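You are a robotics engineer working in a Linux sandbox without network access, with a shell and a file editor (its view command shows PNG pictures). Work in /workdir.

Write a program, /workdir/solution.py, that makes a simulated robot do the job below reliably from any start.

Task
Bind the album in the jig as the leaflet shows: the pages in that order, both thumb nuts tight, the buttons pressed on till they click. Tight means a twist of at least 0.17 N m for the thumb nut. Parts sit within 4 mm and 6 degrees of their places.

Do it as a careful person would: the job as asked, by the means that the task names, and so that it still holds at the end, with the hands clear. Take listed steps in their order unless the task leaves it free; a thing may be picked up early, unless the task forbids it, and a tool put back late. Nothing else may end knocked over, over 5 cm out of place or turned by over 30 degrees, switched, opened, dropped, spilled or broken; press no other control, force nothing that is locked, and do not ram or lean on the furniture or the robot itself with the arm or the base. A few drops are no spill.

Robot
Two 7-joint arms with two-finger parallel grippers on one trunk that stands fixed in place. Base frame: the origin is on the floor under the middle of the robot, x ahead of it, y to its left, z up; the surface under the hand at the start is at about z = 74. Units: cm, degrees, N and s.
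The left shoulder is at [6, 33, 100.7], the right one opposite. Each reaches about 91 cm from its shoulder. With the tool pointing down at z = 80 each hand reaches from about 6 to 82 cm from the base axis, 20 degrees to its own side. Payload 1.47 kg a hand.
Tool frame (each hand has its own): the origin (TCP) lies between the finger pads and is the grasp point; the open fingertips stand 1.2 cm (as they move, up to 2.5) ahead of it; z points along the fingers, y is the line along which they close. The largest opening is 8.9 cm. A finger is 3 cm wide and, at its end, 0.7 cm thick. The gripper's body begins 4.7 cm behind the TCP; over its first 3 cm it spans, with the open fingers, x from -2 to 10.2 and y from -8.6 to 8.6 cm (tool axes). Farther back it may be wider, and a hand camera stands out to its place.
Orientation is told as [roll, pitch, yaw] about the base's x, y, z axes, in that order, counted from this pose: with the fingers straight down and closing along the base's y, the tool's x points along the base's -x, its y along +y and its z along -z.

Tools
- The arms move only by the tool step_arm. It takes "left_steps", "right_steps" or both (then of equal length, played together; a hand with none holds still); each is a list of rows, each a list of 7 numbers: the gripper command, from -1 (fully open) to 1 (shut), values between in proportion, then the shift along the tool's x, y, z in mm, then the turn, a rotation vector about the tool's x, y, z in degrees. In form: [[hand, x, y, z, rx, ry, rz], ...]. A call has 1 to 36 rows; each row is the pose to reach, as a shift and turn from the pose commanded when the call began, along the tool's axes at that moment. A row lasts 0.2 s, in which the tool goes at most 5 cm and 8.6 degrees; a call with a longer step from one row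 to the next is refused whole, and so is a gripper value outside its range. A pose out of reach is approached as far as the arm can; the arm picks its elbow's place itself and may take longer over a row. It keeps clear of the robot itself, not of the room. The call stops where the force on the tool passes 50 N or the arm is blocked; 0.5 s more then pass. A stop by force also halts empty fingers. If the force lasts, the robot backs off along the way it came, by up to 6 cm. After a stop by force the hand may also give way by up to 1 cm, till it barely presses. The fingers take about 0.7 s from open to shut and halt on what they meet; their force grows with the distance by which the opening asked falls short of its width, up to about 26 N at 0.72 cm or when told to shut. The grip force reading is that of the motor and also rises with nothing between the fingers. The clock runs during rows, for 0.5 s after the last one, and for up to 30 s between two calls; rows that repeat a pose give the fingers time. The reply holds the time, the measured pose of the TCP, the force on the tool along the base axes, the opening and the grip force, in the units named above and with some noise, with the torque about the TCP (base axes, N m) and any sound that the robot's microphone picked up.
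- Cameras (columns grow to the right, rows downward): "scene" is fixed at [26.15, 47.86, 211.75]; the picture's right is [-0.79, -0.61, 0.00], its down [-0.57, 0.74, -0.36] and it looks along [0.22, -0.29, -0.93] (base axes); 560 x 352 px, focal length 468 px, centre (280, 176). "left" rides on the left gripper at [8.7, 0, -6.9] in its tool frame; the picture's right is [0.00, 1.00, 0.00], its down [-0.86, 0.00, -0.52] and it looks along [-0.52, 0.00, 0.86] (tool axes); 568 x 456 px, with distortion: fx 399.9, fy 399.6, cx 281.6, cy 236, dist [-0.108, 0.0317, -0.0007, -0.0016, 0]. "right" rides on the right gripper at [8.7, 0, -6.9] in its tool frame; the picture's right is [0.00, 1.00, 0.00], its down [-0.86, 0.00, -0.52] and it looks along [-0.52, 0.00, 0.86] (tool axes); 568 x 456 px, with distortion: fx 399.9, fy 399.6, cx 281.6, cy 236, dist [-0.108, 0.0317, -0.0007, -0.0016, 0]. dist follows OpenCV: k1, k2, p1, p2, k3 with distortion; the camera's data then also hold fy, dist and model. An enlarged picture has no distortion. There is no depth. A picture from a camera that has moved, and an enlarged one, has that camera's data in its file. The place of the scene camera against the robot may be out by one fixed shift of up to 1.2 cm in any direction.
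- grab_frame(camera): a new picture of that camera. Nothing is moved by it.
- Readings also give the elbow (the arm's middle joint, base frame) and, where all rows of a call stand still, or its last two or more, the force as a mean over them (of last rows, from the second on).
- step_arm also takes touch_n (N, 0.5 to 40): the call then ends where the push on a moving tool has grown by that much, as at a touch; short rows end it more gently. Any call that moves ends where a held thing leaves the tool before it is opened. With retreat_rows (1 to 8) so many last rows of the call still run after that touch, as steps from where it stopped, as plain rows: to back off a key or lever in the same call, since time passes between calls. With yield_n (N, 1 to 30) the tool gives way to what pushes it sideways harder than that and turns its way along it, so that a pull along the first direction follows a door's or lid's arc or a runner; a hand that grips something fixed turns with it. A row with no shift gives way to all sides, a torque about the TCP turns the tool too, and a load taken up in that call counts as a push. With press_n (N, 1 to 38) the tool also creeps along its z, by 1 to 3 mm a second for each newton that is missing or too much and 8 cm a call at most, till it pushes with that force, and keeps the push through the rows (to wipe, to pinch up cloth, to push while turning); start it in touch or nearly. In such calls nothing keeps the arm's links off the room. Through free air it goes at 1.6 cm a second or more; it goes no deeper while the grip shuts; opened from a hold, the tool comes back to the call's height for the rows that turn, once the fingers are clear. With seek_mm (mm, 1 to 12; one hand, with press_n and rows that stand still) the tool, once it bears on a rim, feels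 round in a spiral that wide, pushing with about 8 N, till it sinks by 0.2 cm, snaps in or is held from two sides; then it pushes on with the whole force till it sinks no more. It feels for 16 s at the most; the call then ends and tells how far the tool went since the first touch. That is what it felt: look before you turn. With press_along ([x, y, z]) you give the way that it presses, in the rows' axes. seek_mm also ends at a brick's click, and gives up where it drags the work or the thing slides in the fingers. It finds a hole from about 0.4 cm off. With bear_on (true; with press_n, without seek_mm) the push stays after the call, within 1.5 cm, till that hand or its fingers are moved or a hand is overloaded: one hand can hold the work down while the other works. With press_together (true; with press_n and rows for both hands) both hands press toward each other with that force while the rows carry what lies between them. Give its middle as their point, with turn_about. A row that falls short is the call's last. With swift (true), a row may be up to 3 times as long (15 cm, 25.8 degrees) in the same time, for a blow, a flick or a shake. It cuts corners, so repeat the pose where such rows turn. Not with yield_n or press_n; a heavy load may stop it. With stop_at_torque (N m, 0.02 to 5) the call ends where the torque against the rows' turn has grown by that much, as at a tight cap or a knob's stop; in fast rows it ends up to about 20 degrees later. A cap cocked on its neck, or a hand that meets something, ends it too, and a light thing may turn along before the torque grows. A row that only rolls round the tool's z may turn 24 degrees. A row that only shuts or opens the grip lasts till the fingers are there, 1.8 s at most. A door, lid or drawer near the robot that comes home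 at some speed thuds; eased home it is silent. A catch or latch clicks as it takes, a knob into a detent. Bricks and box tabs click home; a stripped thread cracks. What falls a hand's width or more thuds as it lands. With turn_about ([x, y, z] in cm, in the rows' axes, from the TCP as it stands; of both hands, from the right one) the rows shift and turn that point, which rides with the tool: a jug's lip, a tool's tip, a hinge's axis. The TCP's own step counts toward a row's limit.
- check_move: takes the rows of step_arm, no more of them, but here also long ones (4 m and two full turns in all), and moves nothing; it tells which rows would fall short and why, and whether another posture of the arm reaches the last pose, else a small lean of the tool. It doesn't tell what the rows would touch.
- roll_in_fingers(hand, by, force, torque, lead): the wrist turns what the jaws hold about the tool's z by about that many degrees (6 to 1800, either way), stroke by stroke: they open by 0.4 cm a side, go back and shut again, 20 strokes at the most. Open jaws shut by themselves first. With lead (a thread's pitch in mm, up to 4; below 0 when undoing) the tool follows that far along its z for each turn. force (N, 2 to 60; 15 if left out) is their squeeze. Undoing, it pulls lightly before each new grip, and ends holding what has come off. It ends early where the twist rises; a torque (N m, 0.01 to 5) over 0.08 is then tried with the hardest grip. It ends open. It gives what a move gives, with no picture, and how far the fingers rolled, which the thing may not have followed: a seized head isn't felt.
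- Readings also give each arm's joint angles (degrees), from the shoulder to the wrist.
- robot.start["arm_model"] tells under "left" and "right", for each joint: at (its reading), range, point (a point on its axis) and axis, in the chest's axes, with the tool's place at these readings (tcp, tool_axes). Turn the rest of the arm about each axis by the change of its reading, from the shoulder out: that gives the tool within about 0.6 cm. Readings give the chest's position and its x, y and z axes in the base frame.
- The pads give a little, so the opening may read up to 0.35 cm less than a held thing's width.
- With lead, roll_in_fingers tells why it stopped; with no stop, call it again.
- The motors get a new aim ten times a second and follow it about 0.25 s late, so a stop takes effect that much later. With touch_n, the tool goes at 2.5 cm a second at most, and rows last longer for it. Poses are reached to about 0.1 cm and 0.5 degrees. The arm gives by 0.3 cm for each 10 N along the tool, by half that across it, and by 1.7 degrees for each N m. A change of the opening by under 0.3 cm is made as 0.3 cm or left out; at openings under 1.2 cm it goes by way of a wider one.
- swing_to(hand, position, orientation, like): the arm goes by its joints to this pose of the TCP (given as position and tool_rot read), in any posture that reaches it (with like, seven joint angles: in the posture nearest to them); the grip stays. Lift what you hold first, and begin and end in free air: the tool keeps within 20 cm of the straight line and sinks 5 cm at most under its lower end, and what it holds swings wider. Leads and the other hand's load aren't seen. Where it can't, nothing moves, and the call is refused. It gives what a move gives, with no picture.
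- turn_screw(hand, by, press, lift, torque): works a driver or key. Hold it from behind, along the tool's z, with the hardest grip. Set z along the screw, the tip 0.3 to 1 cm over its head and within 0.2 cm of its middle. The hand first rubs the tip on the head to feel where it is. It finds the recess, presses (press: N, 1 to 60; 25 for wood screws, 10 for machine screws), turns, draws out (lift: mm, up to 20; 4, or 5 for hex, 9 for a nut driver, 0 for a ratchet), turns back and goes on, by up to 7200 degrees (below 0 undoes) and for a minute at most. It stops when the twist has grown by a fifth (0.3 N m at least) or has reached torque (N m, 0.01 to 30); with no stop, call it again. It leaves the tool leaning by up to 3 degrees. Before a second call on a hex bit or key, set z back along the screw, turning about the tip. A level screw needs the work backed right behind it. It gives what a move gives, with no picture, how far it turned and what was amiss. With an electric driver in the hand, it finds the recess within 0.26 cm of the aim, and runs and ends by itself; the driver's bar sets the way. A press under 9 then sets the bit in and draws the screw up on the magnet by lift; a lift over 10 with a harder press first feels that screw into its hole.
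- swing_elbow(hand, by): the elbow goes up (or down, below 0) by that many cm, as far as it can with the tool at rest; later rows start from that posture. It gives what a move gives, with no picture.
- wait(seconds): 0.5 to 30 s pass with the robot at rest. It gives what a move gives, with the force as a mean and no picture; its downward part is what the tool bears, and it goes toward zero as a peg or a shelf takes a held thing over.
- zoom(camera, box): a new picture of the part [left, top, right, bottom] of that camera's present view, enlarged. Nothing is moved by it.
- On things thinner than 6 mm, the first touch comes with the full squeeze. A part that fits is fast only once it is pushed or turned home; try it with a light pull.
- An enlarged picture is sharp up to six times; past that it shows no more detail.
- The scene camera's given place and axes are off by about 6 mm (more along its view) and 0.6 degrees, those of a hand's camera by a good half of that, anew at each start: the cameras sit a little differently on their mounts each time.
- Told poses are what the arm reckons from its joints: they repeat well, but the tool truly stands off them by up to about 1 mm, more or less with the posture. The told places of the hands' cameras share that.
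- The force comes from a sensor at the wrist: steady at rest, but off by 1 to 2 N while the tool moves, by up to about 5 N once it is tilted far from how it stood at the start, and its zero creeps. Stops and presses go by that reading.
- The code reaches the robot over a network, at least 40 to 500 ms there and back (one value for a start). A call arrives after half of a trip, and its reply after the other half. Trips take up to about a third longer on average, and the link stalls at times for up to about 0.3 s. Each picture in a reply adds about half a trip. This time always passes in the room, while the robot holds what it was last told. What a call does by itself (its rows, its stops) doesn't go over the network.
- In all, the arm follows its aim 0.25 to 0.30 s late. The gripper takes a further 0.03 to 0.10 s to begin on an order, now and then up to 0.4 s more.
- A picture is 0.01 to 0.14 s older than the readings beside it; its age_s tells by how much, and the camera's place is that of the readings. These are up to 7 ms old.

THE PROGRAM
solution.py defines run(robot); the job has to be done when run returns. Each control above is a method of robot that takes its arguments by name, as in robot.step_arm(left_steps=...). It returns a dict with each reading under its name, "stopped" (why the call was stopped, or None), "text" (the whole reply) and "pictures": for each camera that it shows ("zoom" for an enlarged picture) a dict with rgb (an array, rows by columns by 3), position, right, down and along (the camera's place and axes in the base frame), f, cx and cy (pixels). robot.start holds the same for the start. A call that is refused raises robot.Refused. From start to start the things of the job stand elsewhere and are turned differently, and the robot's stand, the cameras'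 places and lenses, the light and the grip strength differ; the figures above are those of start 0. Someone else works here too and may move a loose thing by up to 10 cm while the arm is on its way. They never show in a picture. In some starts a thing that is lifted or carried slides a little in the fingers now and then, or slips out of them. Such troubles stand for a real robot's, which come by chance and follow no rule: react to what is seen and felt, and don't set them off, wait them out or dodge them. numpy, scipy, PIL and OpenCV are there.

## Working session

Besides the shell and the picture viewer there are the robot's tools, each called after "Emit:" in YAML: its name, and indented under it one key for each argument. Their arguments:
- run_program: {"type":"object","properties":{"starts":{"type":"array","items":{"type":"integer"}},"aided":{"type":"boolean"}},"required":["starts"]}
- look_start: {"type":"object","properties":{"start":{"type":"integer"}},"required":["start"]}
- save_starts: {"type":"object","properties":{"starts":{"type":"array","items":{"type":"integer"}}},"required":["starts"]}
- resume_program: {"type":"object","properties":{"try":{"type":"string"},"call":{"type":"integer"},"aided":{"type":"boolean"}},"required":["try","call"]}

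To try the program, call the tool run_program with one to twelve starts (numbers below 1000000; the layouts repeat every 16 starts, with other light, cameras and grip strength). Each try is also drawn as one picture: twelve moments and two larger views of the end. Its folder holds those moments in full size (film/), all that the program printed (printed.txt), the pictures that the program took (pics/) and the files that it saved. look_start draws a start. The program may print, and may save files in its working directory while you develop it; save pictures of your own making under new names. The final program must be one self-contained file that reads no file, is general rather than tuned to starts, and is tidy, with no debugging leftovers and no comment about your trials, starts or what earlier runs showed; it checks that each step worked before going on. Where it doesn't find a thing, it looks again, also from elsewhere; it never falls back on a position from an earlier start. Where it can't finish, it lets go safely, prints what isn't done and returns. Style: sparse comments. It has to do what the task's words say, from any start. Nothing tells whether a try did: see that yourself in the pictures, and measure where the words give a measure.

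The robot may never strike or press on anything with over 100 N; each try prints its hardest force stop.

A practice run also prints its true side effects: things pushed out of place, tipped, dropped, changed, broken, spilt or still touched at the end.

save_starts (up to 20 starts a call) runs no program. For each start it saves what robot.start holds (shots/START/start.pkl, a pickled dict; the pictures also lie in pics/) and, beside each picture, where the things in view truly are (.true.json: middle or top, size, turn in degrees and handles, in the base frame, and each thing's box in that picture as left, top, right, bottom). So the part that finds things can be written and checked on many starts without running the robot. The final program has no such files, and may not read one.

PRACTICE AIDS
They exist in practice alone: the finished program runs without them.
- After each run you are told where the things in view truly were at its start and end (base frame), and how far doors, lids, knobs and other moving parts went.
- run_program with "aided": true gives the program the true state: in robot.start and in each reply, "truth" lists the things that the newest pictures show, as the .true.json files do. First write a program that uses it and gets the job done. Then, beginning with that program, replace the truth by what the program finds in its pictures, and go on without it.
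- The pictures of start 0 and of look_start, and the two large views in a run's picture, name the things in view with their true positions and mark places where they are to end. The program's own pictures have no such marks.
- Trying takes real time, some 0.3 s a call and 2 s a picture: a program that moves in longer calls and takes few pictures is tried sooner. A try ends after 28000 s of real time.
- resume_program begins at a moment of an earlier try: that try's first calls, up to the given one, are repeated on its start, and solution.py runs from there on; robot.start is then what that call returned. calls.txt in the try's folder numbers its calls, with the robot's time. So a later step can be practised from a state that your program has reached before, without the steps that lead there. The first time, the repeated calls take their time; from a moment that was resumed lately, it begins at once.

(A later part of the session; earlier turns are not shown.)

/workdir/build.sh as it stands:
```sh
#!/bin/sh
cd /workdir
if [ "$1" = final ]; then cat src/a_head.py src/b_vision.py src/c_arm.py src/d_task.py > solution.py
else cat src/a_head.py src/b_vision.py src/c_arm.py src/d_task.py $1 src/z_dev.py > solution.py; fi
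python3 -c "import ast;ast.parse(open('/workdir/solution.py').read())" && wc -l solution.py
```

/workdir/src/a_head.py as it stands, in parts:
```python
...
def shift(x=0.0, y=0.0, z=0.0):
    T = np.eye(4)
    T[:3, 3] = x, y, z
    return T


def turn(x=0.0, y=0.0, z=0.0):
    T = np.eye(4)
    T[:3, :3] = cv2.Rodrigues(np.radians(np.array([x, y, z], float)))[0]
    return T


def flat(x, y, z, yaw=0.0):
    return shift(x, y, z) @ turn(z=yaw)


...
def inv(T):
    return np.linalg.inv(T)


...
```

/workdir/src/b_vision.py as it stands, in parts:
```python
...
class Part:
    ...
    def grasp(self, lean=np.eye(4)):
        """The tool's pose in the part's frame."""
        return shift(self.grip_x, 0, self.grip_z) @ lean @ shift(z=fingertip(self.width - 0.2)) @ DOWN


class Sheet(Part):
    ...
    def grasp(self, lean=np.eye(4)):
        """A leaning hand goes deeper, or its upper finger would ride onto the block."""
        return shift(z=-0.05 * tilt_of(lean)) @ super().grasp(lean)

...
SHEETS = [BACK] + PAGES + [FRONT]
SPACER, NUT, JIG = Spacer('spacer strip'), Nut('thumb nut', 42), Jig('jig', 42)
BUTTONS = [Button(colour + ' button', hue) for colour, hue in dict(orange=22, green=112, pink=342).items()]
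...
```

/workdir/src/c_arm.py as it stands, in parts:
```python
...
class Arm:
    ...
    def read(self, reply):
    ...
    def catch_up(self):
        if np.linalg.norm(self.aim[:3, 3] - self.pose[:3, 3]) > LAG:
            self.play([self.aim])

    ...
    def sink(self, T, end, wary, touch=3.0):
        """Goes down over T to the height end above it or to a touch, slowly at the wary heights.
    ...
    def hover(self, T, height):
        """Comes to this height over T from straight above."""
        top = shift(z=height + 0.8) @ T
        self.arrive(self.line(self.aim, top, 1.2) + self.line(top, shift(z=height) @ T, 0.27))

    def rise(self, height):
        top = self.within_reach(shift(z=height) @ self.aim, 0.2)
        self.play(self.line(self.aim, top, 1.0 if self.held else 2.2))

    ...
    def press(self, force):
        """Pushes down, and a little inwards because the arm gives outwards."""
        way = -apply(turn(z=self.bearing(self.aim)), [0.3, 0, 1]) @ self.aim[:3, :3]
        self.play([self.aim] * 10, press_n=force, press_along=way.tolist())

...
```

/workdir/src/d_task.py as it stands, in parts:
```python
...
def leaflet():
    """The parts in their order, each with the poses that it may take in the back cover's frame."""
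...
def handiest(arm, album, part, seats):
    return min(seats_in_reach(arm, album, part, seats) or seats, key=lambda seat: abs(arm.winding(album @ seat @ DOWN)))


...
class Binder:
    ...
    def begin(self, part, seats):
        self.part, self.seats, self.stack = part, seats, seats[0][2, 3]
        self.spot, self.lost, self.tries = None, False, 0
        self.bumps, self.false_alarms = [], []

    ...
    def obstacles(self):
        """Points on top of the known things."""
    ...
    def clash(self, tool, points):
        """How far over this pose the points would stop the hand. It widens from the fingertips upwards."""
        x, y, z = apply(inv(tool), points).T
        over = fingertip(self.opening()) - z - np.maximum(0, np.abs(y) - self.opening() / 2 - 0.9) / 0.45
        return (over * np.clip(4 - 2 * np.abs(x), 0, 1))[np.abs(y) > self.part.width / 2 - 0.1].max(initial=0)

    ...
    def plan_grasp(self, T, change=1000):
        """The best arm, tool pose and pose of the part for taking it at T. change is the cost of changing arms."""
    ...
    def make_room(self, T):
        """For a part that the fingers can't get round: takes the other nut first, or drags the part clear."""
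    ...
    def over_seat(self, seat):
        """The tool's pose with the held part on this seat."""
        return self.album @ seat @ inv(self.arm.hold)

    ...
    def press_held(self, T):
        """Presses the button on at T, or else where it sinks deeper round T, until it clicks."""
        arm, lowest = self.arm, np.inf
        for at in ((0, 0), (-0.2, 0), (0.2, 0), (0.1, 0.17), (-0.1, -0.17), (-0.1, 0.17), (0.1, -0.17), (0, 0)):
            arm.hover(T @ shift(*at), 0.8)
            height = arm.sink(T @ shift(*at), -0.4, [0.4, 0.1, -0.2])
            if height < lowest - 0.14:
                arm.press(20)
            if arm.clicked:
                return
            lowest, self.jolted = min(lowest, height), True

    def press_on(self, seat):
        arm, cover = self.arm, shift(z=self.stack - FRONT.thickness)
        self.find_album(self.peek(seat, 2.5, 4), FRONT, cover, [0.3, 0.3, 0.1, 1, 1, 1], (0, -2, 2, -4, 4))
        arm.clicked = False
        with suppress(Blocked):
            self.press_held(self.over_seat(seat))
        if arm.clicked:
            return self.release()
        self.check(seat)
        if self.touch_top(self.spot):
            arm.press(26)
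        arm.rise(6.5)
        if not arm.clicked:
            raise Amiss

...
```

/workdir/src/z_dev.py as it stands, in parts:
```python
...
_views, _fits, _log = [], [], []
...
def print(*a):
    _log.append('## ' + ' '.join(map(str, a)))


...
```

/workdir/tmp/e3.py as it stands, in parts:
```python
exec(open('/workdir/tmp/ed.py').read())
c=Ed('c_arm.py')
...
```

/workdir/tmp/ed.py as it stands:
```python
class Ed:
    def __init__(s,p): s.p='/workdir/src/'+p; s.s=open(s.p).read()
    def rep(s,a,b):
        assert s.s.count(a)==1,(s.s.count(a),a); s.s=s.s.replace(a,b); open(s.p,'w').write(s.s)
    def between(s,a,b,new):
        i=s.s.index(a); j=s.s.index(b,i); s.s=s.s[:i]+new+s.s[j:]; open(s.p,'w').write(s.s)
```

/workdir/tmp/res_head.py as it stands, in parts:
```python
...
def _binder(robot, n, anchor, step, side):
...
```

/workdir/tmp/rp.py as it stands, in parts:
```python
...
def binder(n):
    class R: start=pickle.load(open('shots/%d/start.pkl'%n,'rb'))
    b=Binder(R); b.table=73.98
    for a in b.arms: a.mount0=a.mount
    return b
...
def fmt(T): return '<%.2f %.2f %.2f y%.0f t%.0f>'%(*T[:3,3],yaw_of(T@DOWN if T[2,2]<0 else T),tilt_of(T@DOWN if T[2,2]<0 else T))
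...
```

Emit:
resume_program:
  try: "037_start183"
  call: 347
  aided: true

```text
start 183: the program ran to its end; ended at 982 s after 16 calls; force stops 0; side effects: none; picture: runs/040_start183/film.png
truly, at the start (base frame, cm): binding jig middle [59.0, 8.5, 74.7], turned -90.0 degrees; brown back cover middle [60.6, 42.1, 77.8], turned -90.0 degrees; spacer strip middle [49.1, 27.6, 75.5], turned 0.0 degrees; yellow album page middle [50.4, -22.8, 75.1], turned -90.0 degrees; spacer strip middle [54.9, 27.7, 75.5], turned 0.0 degrees; teal album page middle [50.0, 42.0, 75.1], turned -90.0 degrees; spacer strip middle [60.7, 27.7, 75.5], turned 0.0 degrees; red album page middle [71.2, 42.2, 75.1], turned -90.0 degrees; spacer strip middle [66.5, 27.7, 75.5], turned 0.0 degrees; blue album page middle [71.6, -22.8, 75.1], turned -90.0 degrees; spacer strip middle [72.3, 27.8, 75.5], turned 0.0 degrees; purple front cover middle [61.0, -22.8, 75.1], turned -90.0 degrees; thumb nut middle [49.5, -8.5, 75.2], turned 90.0 degrees; thumb nut middle [55.5, -8.5, 75.2], turned 90.0 degrees; pink snap button middle [67.0, -8.5, 75.6], turned 90.0 degrees; green snap button middle [62.0, -8.5, 75.6], turned 90.0 degrees
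truly, at the end (base frame, cm): binding jig middle [59.0, 8.5, 74.7], turned -90.0 degrees; brown back cover middle [58.9, 8.4, 78.0], turned 90.0 degrees; spacer strip middle [59.0, 2.5, 79.3], turned 90.0 degrees; yellow album page middle [58.9, 8.4, 76.3], turned 90.0 degrees; spacer strip middle [59.0, 2.5, 78.4], turned 90.0 degrees; teal album page middle [58.9, 8.4, 77.3], turned 90.0 degrees; spacer strip middle [59.0, 2.5, 77.4], turned 90.0 degrees; red album page middle [58.9, 8.4, 78.2], turned 90.0 degrees; spacer strip middle [58.9, 2.5, 75.5], turned 90.0 degrees; blue album page middle [58.9, 8.4, 79.2], turned 90.0 degrees; spacer strip middle [58.9, 2.5, 76.5], turned 90.0 degrees; purple front cover middle [59.0, 8.4, 80.2], turned 90.0 degrees; thumb nut middle [55.9, 2.5, 80.7], turned 26.0 degrees; thumb nut middle [61.9, 2.6, 80.7], turned 27.0 degrees; pink snap button middle [67.0, -8.5, 75.6], turned 90.0 degrees; green snap button middle [62.0, -8.5, 75.6], turned 90.0 degrees
calls 16 real 85 s | sim 981.6
```

```bash
cd /workdir; cut -c1-400 $(ls -td runs/*_start183 | head -1)/log.txt | grep -v "^     {'stopped"
```

```text
1 t=953 step_arm l {} n=3 [58.06, 12.96, 85.33] [0.1, -0.1, 178.9] w=1.97 F=[-0.3, -0.8, 0.2] M=[0.12, -0.04, 0.01] J=[26, 24, -6, 105, 3, 51, 18] stop=None
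2 grab_frame {'camera': 'left'} view=0
##   fit v0 orange q=0.86 d=[0.04, 0.07, 0.0, -0.0, -0.0, -0.0]
## < look_at_load [0.04, 0.07, 0.0, -0.0, -0.0, -0.0]
##   fit v0 purple q=0.79 d=[-0.15, 0.03, -0.01, 0.78, -0.95, -0.17]
## < find_album [-0.1, -0.07, -0.0, 0.96, 0.77, -0.17]
3 t=960 step_arm l {} n=7 [62.1, 12.79, 83.69] [-0.8, -0.4, 178.9] w=1.97 F=[-0.1, -1.0, 0.5] M=[0.15, -0.02, 0.0] J=[27, 33, -8, 94, 5, 54, 16] stop=None
4 t=962 step_arm l {'touch_n': 3.0} n=9 [62.16, 12.81, 82.99] [-1.0, -0.9, 178.9] w=1.97 F=[-0.3, -0.7, 1.6] M=[0.16, -0.02, 0.0] J=[27, 34, -8, 93, 5, 54, 16] stop=stopped in row 8 (left hand): the force on the tool changed by as much as was asked; the commanded pose now lies on the row's line, as far along as the tool got
## < sink (0.11,to,-0.40,[0.02, 0.0, 0.06, 0.12, 0.07],[-0.3, -0.7, 1.6])
5 t=965 step_arm l {'press_n': 20, 'press_along': [-0.27059834461745086, -0.07917131731066362, 1.0052404878463608]} n=10 [62.15, 12.83, 82.81] [-0.7, 0.2, 178.9] w=1.97 F=[-2.1, 0.6, 21.4] M=[0.19, 0.07, -0.02] J=[27, 33, -8, 95, 5, 52, 16] stop=None
     {'heard': 'snap'}
     TEXT time_s: 965.1 | heard: snap
## < press (None,20,<62.15 12.83 82.81 y178.9 t0.7>,[-2.1, 0.6, 21.4])
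6 t=967 step_arm l {} n=5 [61.99, 12.83, 82.89] [-1.0, -1.1, 178.5] w=1.97 F=[5.4, -1.2, 7.2] M=[0.1, -0.09, -0.02] J=[27, 34, -8, 94, 5, 54, 16] stop=None
7 t=968 step_arm l {} n=1 [61.99, 12.83, 82.89] [-1.0, -1.1, 178.5] w=1.97 F=[5.2, -1.4, 7.2] M=[0.13, -0.13, -0.04] J=[27, 34, -8, 94, 5, 54, 16] stop=None
8 t=969 step_arm l {} n=1 [61.99, 12.83, 82.88] [-1.0, -1.1, 178.5] w=2.93 F=[-0.1, -0.9, 0.5] M=[0.13, -0.02, -0.01] J=[26, 34, -8, 94, 5, 54, 16] stop=None
9 t=971 step_arm l {} n=3 [61.51, 12.89, 88.6] [-1.5, -1.8, 178.5] w=2.93 F=[-0.1, -1.2, 0.9] M=[0.17, -0.01, -0.01] J=[27, 29, -8, 91, 4, 62, 16] stop=None
10 grab_frame {'camera': 'left'} view=1
##   fit v1 orange q=0.90 d=[0.13, -0.09, 0.04, 0.0, -0.0, -0.0]
## < check [-0.13, 0.1, 0.04, -0.0, 0.0, 0.0]
11 t=972 step_arm l {} n=1 [61.54, 12.88, 88.64] [-1.5, -1.8, 178.5] w=0.00 F=[-0.1, -0.9, 0.4] M=[0.12, -0.02, -0.01] J=[27, 29, -8, 91, 4, 63, 16] stop=None
12 t=974 step_arm l {'touch_n': 8} n=3 [61.96, 12.81, 86.02] [0.2, -0.2, 179.0] w=0.00 F=[-0.1, -0.9, 0.7] M=[0.13, 0.0, 0.0] J=[26, 30, -8, 94, 5, 56, 16] stop=None
13 t=978 step_arm l {'touch_n': 3.0} n=12 [61.96, 12.77, 83.4] [0.2, -0.2, 179.0] w=0.00 F=[0.2, -0.9, 1.2] M=[0.13, -0.01, 0.0] J=[26, 32, -7, 95, 5, 53, 16] stop=stopped in row 12 (left hand): the force on the tool changed by as much as was asked; the commanded pose now lies on the row's line, as far along as the tool got
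## < sink (-0.08,to,-0.40,[0.01, -0.09, -0.2, 0.2, 0.17],[0.2, -0.9, 1.2])
14 t=980 step_arm l {'press_n': 26, 'press_along': [-0.28429424703631223, -0.0957955171292283, 1.0]} n=10 [61.99, 12.8, 83.33] [0.7, 1.0, 179.0] w=0.00 F=[-3.6, 0.9, 27.7] M=[0.17, 0.17, -0.02] J=[26, 32, -7, 97, 5, 51, 15] stop=None
     TEXT time_s: 980.3
## < press (None,26,<61.99 12.80 83.33 y179.0 t1.2>,[-3.6, 0.9, 27.7])
15 t=982 step_arm l {} n=3 [61.43, 13.01, 87.66] [0.2, -0.1, 179.0] w=0.00 F=[-0.5, -0.5, -0.1] M=[0.08, -0.05, 0.0] J=[26, 28, -8, 95, 4, 58, 16] stop=None
EXC Amiss()
16 grab_frame {'camera': 'left'} view=2
```

```bash
cd /workdir && cat > tmp/e4.py <<'EOF'
exec(open('/workdir/tmp/ed.py').read())
d=Ed('d_task.py')
d.rep('''            if arm.clicked:
                return
            lowest, self.jolted = min(lowest, height), True
''','''            if arm.clicked:
                return
            # A press leaves the arm's aim well under the hand: it is found again in free air.
            arm.rise(3)
            arm.catch_up()
            lowest, self.jolted = min(lowest, height), True
''')
d.rep('''        with suppress(Blocked):
            self.press_held(self.over_seat(seat))
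''','''        self.press_held(self.over_seat(seat))
''')
EOF
python3 tmp/e4.py; cat tmp/res_head.py > tmp/r183.py; cat >> tmp/r183.py <<'EOF'


def _run(robot):
    b = _binder(robot, 183, flat(59.0, 8.5, 74.78, 89), 13, 0); arm = b.arm
    arm.opening = 1.05; arm.held = arm.width; arm.hold = inv(b.part.grasp())
    held = b.press_held
    b.press_held = lambda T: held(shift(0.17, 0.3) @ T)
    try:
        b.press_on(handiest(arm, b.anchor, b.part, b.seats))
    except Exception as e:
        _log.append('EXC %r' % e)
EOF
./build.sh tmp/r183.py
```

```text
1650 solution.py
```

Emit:
resume_program:
  try: "037_start183"
  call: 347

```text
start 183: the program ran to its end; ended at 1004 s after 30 calls; force stops 0; side effects: none; picture: runs/041_start183/film.png
truly, at the start (base frame, cm): binding jig middle [59.0, 8.5, 74.7], turned -90.0 degrees; brown back cover middle [60.6, 42.1, 77.8], turned -90.0 degrees; spacer strip middle [49.1, 27.6, 75.5], turned 0.0 degrees; yellow album page middle [50.4, -22.8, 75.1], turned -90.0 degrees; spacer strip middle [54.9, 27.7, 75.5], turned 0.0 degrees; teal album page middle [50.0, 42.0, 75.1], turned -90.0 degrees; spacer strip middle [60.7, 27.7, 75.5], turned 0.0 degrees; red album page middle [71.2, 42.2, 75.1], turned -90.0 degrees; spacer strip middle [66.5, 27.7, 75.5], turned 0.0 degrees; blue album page middle [71.6, -22.8, 75.1], turned -90.0 degrees; spacer strip middle [72.3, 27.8, 75.5], turned 0.0 degrees; purple front cover middle [61.0, -22.8, 75.1], turned -90.0 degrees; thumb nut middle [49.5, -8.5, 75.2], turned 90.0 degrees; thumb nut middle [55.5, -8.5, 75.2], turned 90.0 degrees; pink snap button middle [67.0, -8.5, 75.6], turned 90.0 degrees; green snap button middle [62.0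, -8.5, 75.6], turned 90.0 degrees
truly, at the end (base frame, cm): binding jig middle [59.0, 8.5, 74.7], turned -90.0 degrees; brown back cover middle [58.9, 8.5, 78.0], turned 90.0 degrees; spacer strip middle [58.9, 2.5, 79.3], turned 90.0 degrees; yellow album page middle [58.9, 8.5, 76.4], turned 90.0 degrees; spacer strip middle [59.0, 2.5, 78.4], turned 90.0 degrees; teal album page middle [58.9, 8.4, 77.3], turned 90.0 degrees; spacer strip middle [59.0, 2.5, 77.4], turned 90.0 degrees; red album page middle [58.9, 8.4, 78.2], turned 90.0 degrees; spacer strip middle [58.9, 2.6, 75.5], turned 90.0 degrees; blue album page middle [58.9, 8.4, 79.2], turned 90.0 degrees; spacer strip middle [58.9, 2.5, 76.5], turned 90.0 degrees; purple front cover middle [59.0, 8.4, 80.2], turned 90.0 degrees; thumb nut middle [55.9, 2.6, 80.7], turned 26.0 degrees; thumb nut middle [61.9, 2.6, 80.7], turned 26.0 degrees; pink snap button middle [67.0, -8.5, 75.6], turned 90.0 degrees; green snap button middle [62.0, -8.5, 75.6], turned 90.0 degrees
calls 30 real 147 s | sim 1003.2 :check@30
```

```bash
cd /workdir; cut -c1-260 $(ls -td runs/*_start183 | head -1)/log.txt | grep -v "^     {'stopped" | sed 's/M=.*stop=/stop=/; s/press_along[^]]*]//' | cut -c1-170
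```

```text
1 t=953 step_arm l {} n=3 [58.06, 12.96, 85.33] [0.1, -0.1, 178.9] w=1.97 F=[-0.3, -0.8, 0.2] stop=None
2 grab_frame {'camera': 'left'} view=0
##   fit v0 orange q=0.87 d=[0.04, 0.07, 0.0, -0.0, -0.0, -0.0]
## < look_at_load [0.04, 0.07, 0.0, -0.0, -0.0, -0.0]
##   fit v0 purple q=0.79 d=[-0.15, 0.04, -0.01, 0.75, -0.9, -0.27]
## < find_album [-0.11, -0.07, -0.01, 0.91, 0.73, -0.27]
3 t=960 step_arm l {} n=7 [62.27, 13.07, 83.68] [-0.8, -0.4, 178.5] w=1.97 F=[0.2, -1.0, 0.4] stop=None
4 t=962 step_arm l {'touch_n': 3.0} n=9 [62.32, 13.03, 83.25] [-1.0, -0.9, 178.5] w=1.97 F=[0.2, -1.2, 0.9] stop=stopped in row 6 (left hand): the force on the tool chang
## < sink (0.37,to,-0.40,[0.01, -0.07, 0.11, 0.15, -0.24],[0.2, -1.2, 0.9])
5 t=965 step_arm l {'press_n': 20, '} n=10 [62.44, 13.03, 83.12] [-0.6, 0.3, 178.5] w=1.97 F=[0.1, -0.6, 21.1] stop=None
     TEXT time_s: 965.0
## < press (None,20,<62.44 13.03 83.12 y178.5 t0.7>,[0.1, -0.6, 21.1])
6 t=966 step_arm l {} n=3 [61.87, 13.28, 84.44] [-1.1, -0.9, 178.5] w=1.97 F=[0.0, -0.9, 0.6] stop=None
7 t=968 step_arm l {} n=4 [62.12, 13.06, 83.7] [-0.8, -0.5, 179.0] w=1.97 F=[0.1, -0.8, 0.5] stop=None
8 t=970 step_arm l {'touch_n': 3.0} n=9 [62.15, 13.06, 83.27] [-0.8, -0.5, 179.0] w=1.97 F=[-0.1, -0.9, 1.7] stop=stopped in row 7 (left hand): the force on the tool chan
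## < sink (0.39,to,-0.40,[0.04, -0.05, -0.1, -0.25, 0.26],[-0.1, -0.9, 1.7])
9 t=971 step_arm l {} n=3 [62.02, 13.12, 86.21] [-0.8, -0.5, 179.0] w=1.97 F=[0.0, -0.8, 0.1] stop=None
10 t=973 step_arm l {} n=5 [62.49, 13.07, 83.68] [-1.1, -0.8, 179.0] w=1.97 F=[0.0, -0.7, 0.6] stop=None
11 t=975 step_arm l {'touch_n': 3.0} n=9 [62.56, 13.11, 83.25] [-0.6, -1.1, 178.5] w=1.97 F=[0.1, -1.0, 1.2] stop=stopped in row 5 (left hand): the force on the tool chan
## < sink (0.37,to,-0.40,[0.05, 0.01, -0.29, 0.36, -0.23],[0.1, -1.0, 1.2])
12 t=976 step_arm l {} n=3 [62.51, 13.13, 86.22] [-0.7, -1.1, 178.5] w=1.97 F=[0.0, -1.0, 0.1] stop=None
13 t=978 step_arm l {} n=5 [62.42, 12.95, 83.67] [-0.8, -0.6, 179.0] w=1.97 F=[-0.2, -0.9, 0.7] stop=None
14 t=980 step_arm l {'touch_n': 3.0} n=8 [62.47, 12.91, 83.24] [-0.8, -0.6, 178.5] w=1.97 F=[0.3, -0.9, 1.2] stop=stopped in row 6 (left hand): the force on the tool chan
## < sink (0.36,to,-0.40,[0.06, -0.02, -0.1, -0.15, -0.24],[0.3, -0.9, 1.2])
15 t=981 step_arm l {} n=3 [62.38, 12.95, 86.17] [-0.9, -0.7, 178.5] w=1.97 F=[-0.5, -0.8, 0.3] stop=None
16 t=983 step_arm l {} n=5 [62.26, 13.2, 83.68] [-0.8, -0.6, 178.5] w=1.97 F=[-0.1, -1.1, 0.7] stop=None
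17 t=984 step_arm l {'touch_n': 3.0} n=8 [62.27, 13.24, 83.27] [-1.1, -1.0, 179.0] w=1.97 F=[0.2, -1.2, 1.1] stop=stopped in row 6 (left hand): the force on the tool chan
## < sink (0.39,to,-0.40,[0.06, -0.04, 0.21, 0.25, 0.26],[0.2, -1.2, 1.1])
18 t=986 step_arm l {} n=3 [62.26, 13.31, 86.27] [-1.1, -1.0, 179.0] w=1.97 F=[-0.1, -1.0, 0.3] stop=None
19 t=988 step_arm l {} n=5 [62.18, 12.96, 83.7] [-0.8, -0.6, 178.8] w=1.97 F=[0.1, -0.9, 0.5] stop=None
20 t=990 step_arm l {'touch_n': 3.0} n=9 [62.27, 12.91, 83.27] [-0.8, -0.6, 178.7] w=1.97 F=[-0.1, -1.0, 1.0] stop=stopped in row 6 (left hand): the force on the tool cha
## < sink (0.39,to,-0.40,[0.06, -0.03, -0.1, -0.15, -0.04],[-0.1, -1.0, 1.0])
21 t=991 step_arm l {} n=3 [62.18, 12.93, 86.21] [-1.1, -1.0, 178.8] w=1.97 F=[-0.4, -0.8, 0.3] stop=None
22 t=993 step_arm l {} n=5 [62.47, 13.28, 83.66] [-0.8, -0.6, 178.8] w=1.97 F=[-0.2, -1.0, 0.6] stop=None
23 t=994 step_arm l {'touch_n': 3.0} n=8 [62.51, 13.29, 83.25] [-0.8, -0.5, 178.8] w=1.97 F=[-0.2, -1.0, 1.4] stop=stopped in row 6 (left hand): the force on the tool cha
## < sink (0.37,to,-0.40,[0.1, 0.02, -0.1, -0.25, 0.06],[-0.2, -1.0, 1.4])
24 t=996 step_arm l {} n=3 [62.42, 13.28, 86.19] [-0.9, -0.7, 178.8] w=1.97 F=[-0.2, -1.1, 0.5] stop=None
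25 t=998 step_arm l {} n=5 [62.33, 13.12, 83.65] [-0.8, -0.7, 178.8] w=1.97 F=[-0.2, -0.9, 0.6] stop=None
26 t=999 step_arm l {'touch_n': 3.0} n=8 [62.38, 13.1, 83.29] [-0.8, -0.7, 178.8] w=1.97 F=[0.3, -1.1, 1.2] stop=stopped in row 6 (left hand): the force on the tool chang
## < sink (0.41,to,-0.40,[0.07, -0.0, -0.1, -0.05, 0.06],[0.3, -1.1, 1.2])
27 t=1001 step_arm l {} n=3 [62.29, 13.11, 86.23] [-0.8, -0.7, 178.8] w=1.97 F=[-0.5, -0.9, 0.5] stop=None
28 t=1002 step_arm l {} n=1 [62.3, 13.1, 86.26] [-0.8, -0.7, 178.8] w=2.93 F=[-0.3, -1.0, 0.4] stop=None
29 t=1003 step_arm l {} n=3 [62.31, 13.1, 92.74] [-0.8, -0.7, 178.8] w=2.93 F=[-0.4, -0.8, 0.6] stop=None
30 grab_frame {'camera': 'left'} view=1
##   fit v1 orange q=0.91 d=[-0.23, -0.57, -0.0, 0.0, -0.0, 0.0]
## !! Amiss  in check:1320 (check) hold=<-0.04 0.07 2.78 y0.0 t0.0>
EXC Amiss()
```

```bash
cd /workdir && cat > tmp/e5.py <<'EOF'
exec(open('/workdir/tmp/ed.py').read())
d=Ed('d_task.py')
d.between('''    def press_held(self, T):''','''    def press_on(self, seat):''','''    def set_on(self, T):
        self.arm.hover(T, 0.8)
        return self.arm.sink(T, -0.4, [0.4, 0.1, -0.2])

    def press_held(self, T):
        """Presses the button on at T, or else where it sinks deeper round T. Without a click it is left there."""
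        arm, lowest, deepest = self.arm, np.inf, T
        rings = [(0.17, a) for a in range(0, 360, 60)] + [(0.3, a) for a in range(30, 360, 60)]
        for spot in [T] + [T @ shift(*turn(z=a)[:2, 0] * radius) for radius, a in rings]:
            height = self.set_on(spot)
            if height < lowest - 0.14:
                arm.press(20)
                if arm.clicked:
                    return
                lowest, deepest, self.jolted = height, spot, True
                # A press leaves the arm's aim well under the hand; it is found again in free air.
                arm.rise(3)
                arm.catch_up()
        self.set_on(deepest)

''')
EOF
python3 tmp/e5.py; sed -i 's/shift(0.17, 0.3)/shift(-0.14, 0.14)/' tmp/r183.py; ./build.sh tmp/r183.py
cat > tmp/t55.py <<'EOF'
exec(open('tmp/rp.py').read().split("if __name__")[0])
b=binder(187); b.places={p:[] for p in [JIG,SPACER,NUT]+SHEETS+BUTTONS}
b.anchor=b.album=flat(52,7.7,74.78,-18); b.begin(*leaflet()[11]); b.lost=True; b.places[NUT]=[flat(55.2,-4.0,74.3)]
b.fitted=[(s[0],b.anchor@s[1][0]) for s in leaflet()[:11]]; b.part=NUT.postures[1]; b.arm=b.arms[1]
T=flat(52.6,-3.45,73.98); b.drag=lambda T,way:print('drag',way)
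def plans(T,n):
    for k in range(n):
        arm,tool,tw=b.plan_grasp(T,0.5); print('  ',arm.side,fmt(tool),'clash %.2f'%b.clash(tool,b.obstacles())); b.bumps.append(tool)
plans(T,3); b.make_room(T); print(fmt(b.spot),[fmt(P) for P in b.places[NUT]],b.swapped,b.bumps)
b.part=NUT; print('other nut'); plans(flat(55.3,-3.8,74.2),5)
b.places[NUT]=[]; b.bumps=[]; b.part=NUT.postures[1]; print('alone'); plans(T,6); b.make_room(T)
b.part=SPACER; b.make_room(T)
EOF
python3 tmp/t55.py
```

```text
1655 solution.py
   right <52.60 -3.45 76.76 y165 t0> clash -0.00
   right <51.60 -3.45 76.76 y180 t0> clash -0.00
   right <51.60 -3.45 76.76 y180 t0> clash -0.00
<55.20 -4.00 74.30 y0 t0> ['<52.60 -3.45 73.98 y0 t0>'] True []
other nut
   right <55.30 -3.80 77.18 y180 t0> clash 0.15
   right <56.30 -3.80 77.18 y180 t0> clash 0.01
   right <55.30 -4.80 77.18 y-90 t0> clash 0.61
   left <55.30 -2.80 77.18 y90 t0> clash 0.61
   right <56.30 -3.80 77.18 y180 t0> clash 0.01
alone
   right <52.60 -3.45 76.76 y-150 t0> clash -0.00
   right <52.60 -4.45 76.76 y-90 t0> clash 0.00
   left <52.60 -2.45 76.76 y90 t0> clash 0.04
   right <53.60 -3.45 76.76 y180 t0> clash -0.00
   right <51.60 -3.45 76.76 y180 t0> clash -0.00
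   left <53.10 -4.32 76.76 y120 t0> clash 0.00
drag [-1  0]
drag [1. 0.]
```

Emit:
resume_program:
  try: "037_start183"
  call: 347

```text
start 183: the program ran to its end; ended at 968 s after 7 calls; force stops 0; side effects: none; picture: runs/042_start183/film.png
truly, at the start (base frame, cm): binding jig middle [59.0, 8.5, 74.7], turned -90.0 degrees; brown back cover middle [60.6, 42.1, 77.8], turned -90.0 degrees; spacer strip middle [49.1, 27.6, 75.5], turned 0.0 degrees; yellow album page middle [50.4, -22.8, 75.1], turned -90.0 degrees; spacer strip middle [54.9, 27.7, 75.5], turned 0.0 degrees; teal album page middle [50.0, 42.0, 75.1], turned -90.0 degrees; spacer strip middle [60.7, 27.7, 75.5], turned 0.0 degrees; red album page middle [71.2, 42.2, 75.1], turned -90.0 degrees; spacer strip middle [66.5, 27.7, 75.5], turned 0.0 degrees; blue album page middle [71.6, -22.8, 75.1], turned -90.0 degrees; spacer strip middle [72.3, 27.8, 75.5], turned 0.0 degrees; purple front cover middle [61.0, -22.8, 75.1], turned -90.0 degrees; thumb nut middle [49.5, -8.5, 75.2], turned 90.0 degrees; thumb nut middle [55.5, -8.5, 75.2], turned 90.0 degrees; pink snap button middle [67.0, -8.5, 75.6], turned 90.0 degrees; green snap button middle [62.0, -8.5, 75.6], turned 90.0 degrees
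truly, at the end (base frame, cm): binding jig middle [59.0, 8.5, 74.7], turned -90.0 degrees; brown back cover middle [59.0, 8.5, 78.0], turned 90.0 degrees; spacer strip middle [59.0, 2.5, 79.3], turned 90.0 degrees; yellow album page middle [59.0, 8.5, 76.3], turned 90.0 degrees; spacer strip middle [59.0, 2.5, 78.4], turned 90.0 degrees; teal album page middle [58.9, 8.4, 77.3], turned 90.0 degrees; spacer strip middle [59.0, 2.5, 77.4], turned 90.0 degrees; red album page middle [59.0, 8.5, 78.2], turned 90.0 degrees; spacer strip middle [59.0, 2.6, 75.5], turned 90.0 degrees; blue album page middle [59.0, 8.5, 79.2], turned 90.0 degrees; spacer strip middle [59.0, 2.5, 76.5], turned 90.0 degrees; purple front cover middle [59.0, 8.4, 80.2], turned 90.0 degrees; thumb nut middle [56.0, 2.6, 80.7], turned 26.0 degrees; thumb nut middle [62.0, 2.6, 80.7], turned 27.0 degrees; pink snap button middle [67.0, -8.5, 75.6], turned 90.0 degrees; green snap button middle [62.0, -8.5, 75.6], turned 90.0 degrees
calls 7 real 38 s | sim 968.1
```

```bash
cd /workdir; grep "^## \|heard\|EXC" $(ls -td runs/*_start183 | head -1)/log.txt | cut -c1-130; ./build.sh final; awk 'length>120' solution.py | wc -l; uptime
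```

```text
##   fit v0 orange q=0.86 d=[0.04, 0.07, 0.0, -0.0, -0.0, -0.0]
## < look_at_load [0.04, 0.07, 0.0, -0.0, -0.0, -0.0]
##   fit v0 purple q=0.79 d=[-0.15, 0.03, -0.01, 0.78, -0.95, -0.17]
## < find_album [-0.1, -0.07, -0.0, 0.96, 0.77, -0.17]
## < sink (0.11,to,-0.40,[0.01, -0.04, -0.15, -0.08, 0.07],[0.1, -1.2, 1.3])
     {'heard': 'snap'}
     TEXT time_s: 964.8 | heard: snap
## < press (None,20,<62.01 12.91 82.84 y178.8 t0.6>,[-2.7, -0.2, 22.1])
1492 solution.py
0
 06:59:44 up 22:05,  0 users,  load average: 0.02, 0.05, 0.07
```

```bash
cd /workdir && cp solution.py tmp/final_043.py; sed -i 's/shift(-0.14, 0.14)/shift(0.22, 0.1)/' tmp/r183.py; ./build.sh tmp/r183.py
```

```text
1655 solution.py
```

Emit:
resume_program:
  try: "037_start183"
  call: 347

```text
start 183: the program ran to its end; ended at 986 s after 17 calls; force stops 0; side effects: none; picture: runs/043_start183/film.png
truly, at the start (base frame, cm): binding jig middle [59.0, 8.5, 74.7], turned -90.0 degrees; brown back cover middle [60.6, 42.1, 77.8], turned -90.0 degrees; spacer strip middle [49.1, 27.6, 75.5], turned 0.0 degrees; yellow album page middle [50.4, -22.8, 75.1], turned -90.0 degrees; spacer strip middle [54.9, 27.7, 75.5], turned 0.0 degrees; teal album page middle [50.0, 42.0, 75.1], turned -90.0 degrees; spacer strip middle [60.7, 27.7, 75.5], turned 0.0 degrees; red album page middle [71.2, 42.2, 75.1], turned -90.0 degrees; spacer strip middle [66.5, 27.7, 75.5], turned 0.0 degrees; blue album page middle [71.6, -22.8, 75.1], turned -90.0 degrees; spacer strip middle [72.3, 27.8, 75.5], turned 0.0 degrees; purple front cover middle [61.0, -22.8, 75.1], turned -90.0 degrees; thumb nut middle [49.5, -8.5, 75.2], turned 90.0 degrees; thumb nut middle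 [55.5, -8.5, 75.2], turned 90.0 degrees; pink snap button middle [67.0, -8.5, 75.6], turned 90.0 degrees; green snap button middle [62.0, -8.5, 75.6], turned 90.0 degrees
truly, at the end (base frame, cm): binding jig middle [59.0, 8.5, 74.7], turned -90.0 degrees; brown back cover middle [59.0, 8.5, 78.0], turned 90.0 degrees; spacer strip middle [59.0, 2.5, 79.3], turned 90.0 degrees; yellow album page middle [59.0, 8.5, 76.3], turned 89.0 degrees; spacer strip middle [59.1, 2.5, 78.4], turned 90.0 degrees; teal album page middle [59.0, 8.4, 77.3], turned 90.0 degrees; spacer strip middle [59.1, 2.5, 77.4], turned 90.0 degrees; red album page middle [59.1, 8.5, 78.2], turned 90.0 degrees; spacer strip middle [59.0, 2.6, 75.5], turned 89.0 degrees; blue album page middle [59.0, 8.5, 79.2], turned 89.0 degrees; spacer strip middle [59.0, 2.5, 76.5], turned 89.0 degrees; purple front cover middle [59.1, 8.5, 80.2], turned 89.0 degrees; thumb nut middle [56.0, 2.6, 80.7], turned 25.0 degrees; thumb nut middle [62.0, 2.6, 80.7], turned 26.0 degrees; pink snap button middle [67.0, -8.5, 75.6], turned 90.0 degrees; green snap button middle [62.0, -8.5, 75.6], turned 90.0 degrees
calls 17 real 101 s | sim 986.2
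```

```bash
cd /workdir; grep "^## \|heard\|EXC" $(ls -td runs/*_start183 | head -1)/log.txt | cut -c1-130; ./build.sh final; diff solution.py tmp/final_043.py && diff tmp/final_037.py solution.py
```

```text
##   fit v0 orange q=0.86 d=[0.04, 0.07, 0.0, -0.0, -0.0, -0.0]
## < look_at_load [0.04, 0.07, 0.0, -0.0, -0.0, -0.0]
##   fit v0 purple q=0.79 d=[-0.15, 0.03, -0.01, 0.78, -0.95, -0.17]
## < find_album [-0.1, -0.07, -0.0, 0.96, 0.77, -0.17]
## < sink (0.37,to,-0.40,[0.04, -0.09, 0.05, 0.02, 0.07],[0.4, -1.0, 0.9])
## < press (None,20,<62.48 12.81 83.12 y178.9 t0.7>,[0.1, -0.6, 21.0])
## < sink (0.37,to,-0.40,[0.08, -0.0, 0.05, 0.02, 0.07],[0.1, -1.2, 1.3])
## < sink (0.37,to,-0.40,[0.04, -0.01, 0.05, 0.01, -0.43],[0.2, -1.1, 1.3])
## < sink (0.38,to,-0.40,[0.03, 0.04, 0.05, 0.02, 0.07],[0.2, -1.1, 0.9])
## < sink (0.12,to,-0.40,[0.01, -0.04, 0.05, 0.02, 0.07],[0.1, -0.8, 1.7])
     {'heard': 'snap'}
     TEXT time_s: 982.9 | heard: snap
## < press (None,20,<62.16 12.89 82.85 y178.9 t0.5>,[-3.1, -0.1, 22.0])
1492 solution.py
615c615
<         self.robot, self.side = robot, side
---
>         self.robot, self.side, self.clicked = robot, side, False
640a641
>         self.clicked |= bool(re.search('snap|click', str(reply.get('heard'))))
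786c787
<         """Pushes down, and a little inwards because the arm gives outwards. True if something clicked."""
---
>         """Pushes down, and a little inwards because the arm gives outwards."""
789d789
<         return bool(re.search('snap|click', str(self.reply.get('heard'))))
838c838
<         self.adrift = self.jolted = False
---
>         self.adrift = self.jolted = self.swapped = False
1178,1179c1178,1179
<         if part is SPACER and len(self.bumps) >= 3:
<             self.drag(T)
---
>         if len(self.bumps) >= 3:
>             self.make_room(T)
1181a1182,1191
>     def make_room(self, T):
>         """For a part that the fingers can't get round: takes the other nut first, or drags the part clear."""
>         if self.part is SPACER:
>             self.drag(T, T[:2, 0] * np.sign(T[:2, 0] @ (T[:2, 3] - self.anchor[:2, 3])))
>         elif self.part.proper is NUT and self.places[NUT] and not self.swapped:
>             self.spot, self.places[NUT], self.swapped, self.bumps = self.places[NUT][0], [T], True, []
>         elif not self.part.period and len(self.bumps) >= 6 and self.ground(self.part, T) == self.table:
>             points, ways = self.obstacles()[:, :2], np.array([[-1, 0], [1, 0], [0, 1], [0, -1]])
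>             self.drag(T, max(ways, key=lambda way: min(2.0, cdist(T[:2, 3] + np.outer([2, 5], way), points).min())))
> 
1189,1191c1199,1201
<     def drag(self, T):
<         """Slides a strip lengthwise, away from the jig, out of a gap that is too narrow for the fingers."""
<         arm, way = self.arm, T[:2, 0] * np.sign(T[:2, 0] @ (T[:2, 3] - self.anchor[:2, 3]))
---
>     def drag(self, T, way):
>         """Slides the part at T along this way with the fingertips on its top."""
>         arm = self.arm
1273,1275c1283,1286
<     def find_album(self, view, mark, base, freedom):
<         """Measures the album by a mark that has the pose base in it."""
<         starts = [shift(x, y) for x in (0, -0.2, 0.2) for y in (0, -0.2, 0.2)]
---
>     def find_album(self, view, mark, base, freedom, skews=(0,)):
>         """Measures the album by a mark that has the pose base in it and may be skewed about the posts."""
>         starts = [flat(POST_X + x, y, 0, skew) @ shift(-POST_X)
>                   for x in (0, -0.2, 0.2) for y in (0, -0.2, 0.2) for skew in skews]
1382a1394,1397
>     def set_on(self, T):
>         self.arm.hover(T, 0.8)
>         return self.arm.sink(T, -0.4, [0.4, 0.1, -0.2])
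> 
1384,1392c1399,1412
<         """Presses the button on at T, or else where it sinks deeper round T. True once it has clicked."""
<         arm, lowest = self.arm, np.inf
<         for at in ((0, 0), (-0.2, 0), (0.2, 0), (0.1, 0.17), (-0.1, -0.17), (-0.1, 0.17), (0.1, -0.17), (0, 0)):
<             arm.hover(T @ shift(*at), 0.8)
<             height = arm.sink(T @ shift(*at), -0.4, [0.4, 0.1, -0.2])
<             if height < lowest - 0.14 and arm.press(20):
<                 return True
<             lowest, self.jolted = min(lowest, height), True
<         return False
---
>         """Presses the button on at T, or else where it sinks deeper round T. Without a click it is left there."""
>         arm, lowest, deepest = self.arm, np.inf, T
>         rings = [(0.17, a) for a in range(0, 360, 60)] + [(0.3, a) for a in range(30, 360, 60)]
>         for spot in [T] + [T @ shift(*turn(z=a)[:2, 0] * radius) for radius, a in rings]:
>             height = self.set_on(spot)
>             if height < lowest - 0.14:
>                 arm.press(20)
>                 if arm.clicked:
>                     return
>                 lowest, deepest, self.jolted = height, spot, True
>                 # A press leaves the arm's aim well under the hand; it is found again in free air.
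>                 arm.rise(3)
>                 arm.catch_up()
>         self.set_on(deepest)
1396,1397c1416,1419
<         self.find_album(self.peek(seat, 2.5, 4), FRONT, cover, [0.3, 0.3, 0.1, 1, 1, 1])
<         if self.press_held(self.over_seat(seat)):
---
>         self.find_album(self.peek(seat, 2.5, 4), FRONT, cover, [0.3, 0.3, 0.1, 1, 1, 1], (0, -2, 2, -4, 4))
>         arm.clicked = False
>         self.press_held(self.over_seat(seat))
>         if arm.clicked:
1400c1422,1423
<         clicked = self.touch_top(self.spot) and arm.press(26)
---
>         if self.touch_top(self.spot):
>             arm.press(26)
1402c1425
<         if not clicked:
---
>         if not arm.clicked:
1421c1444,1446
<         for self.tries in range(14):
---
>         if part is NUT and self.swapped and self.places[NUT]:
>             self.spot = self.places[NUT].pop()
>         for self.tries in range(18):
```

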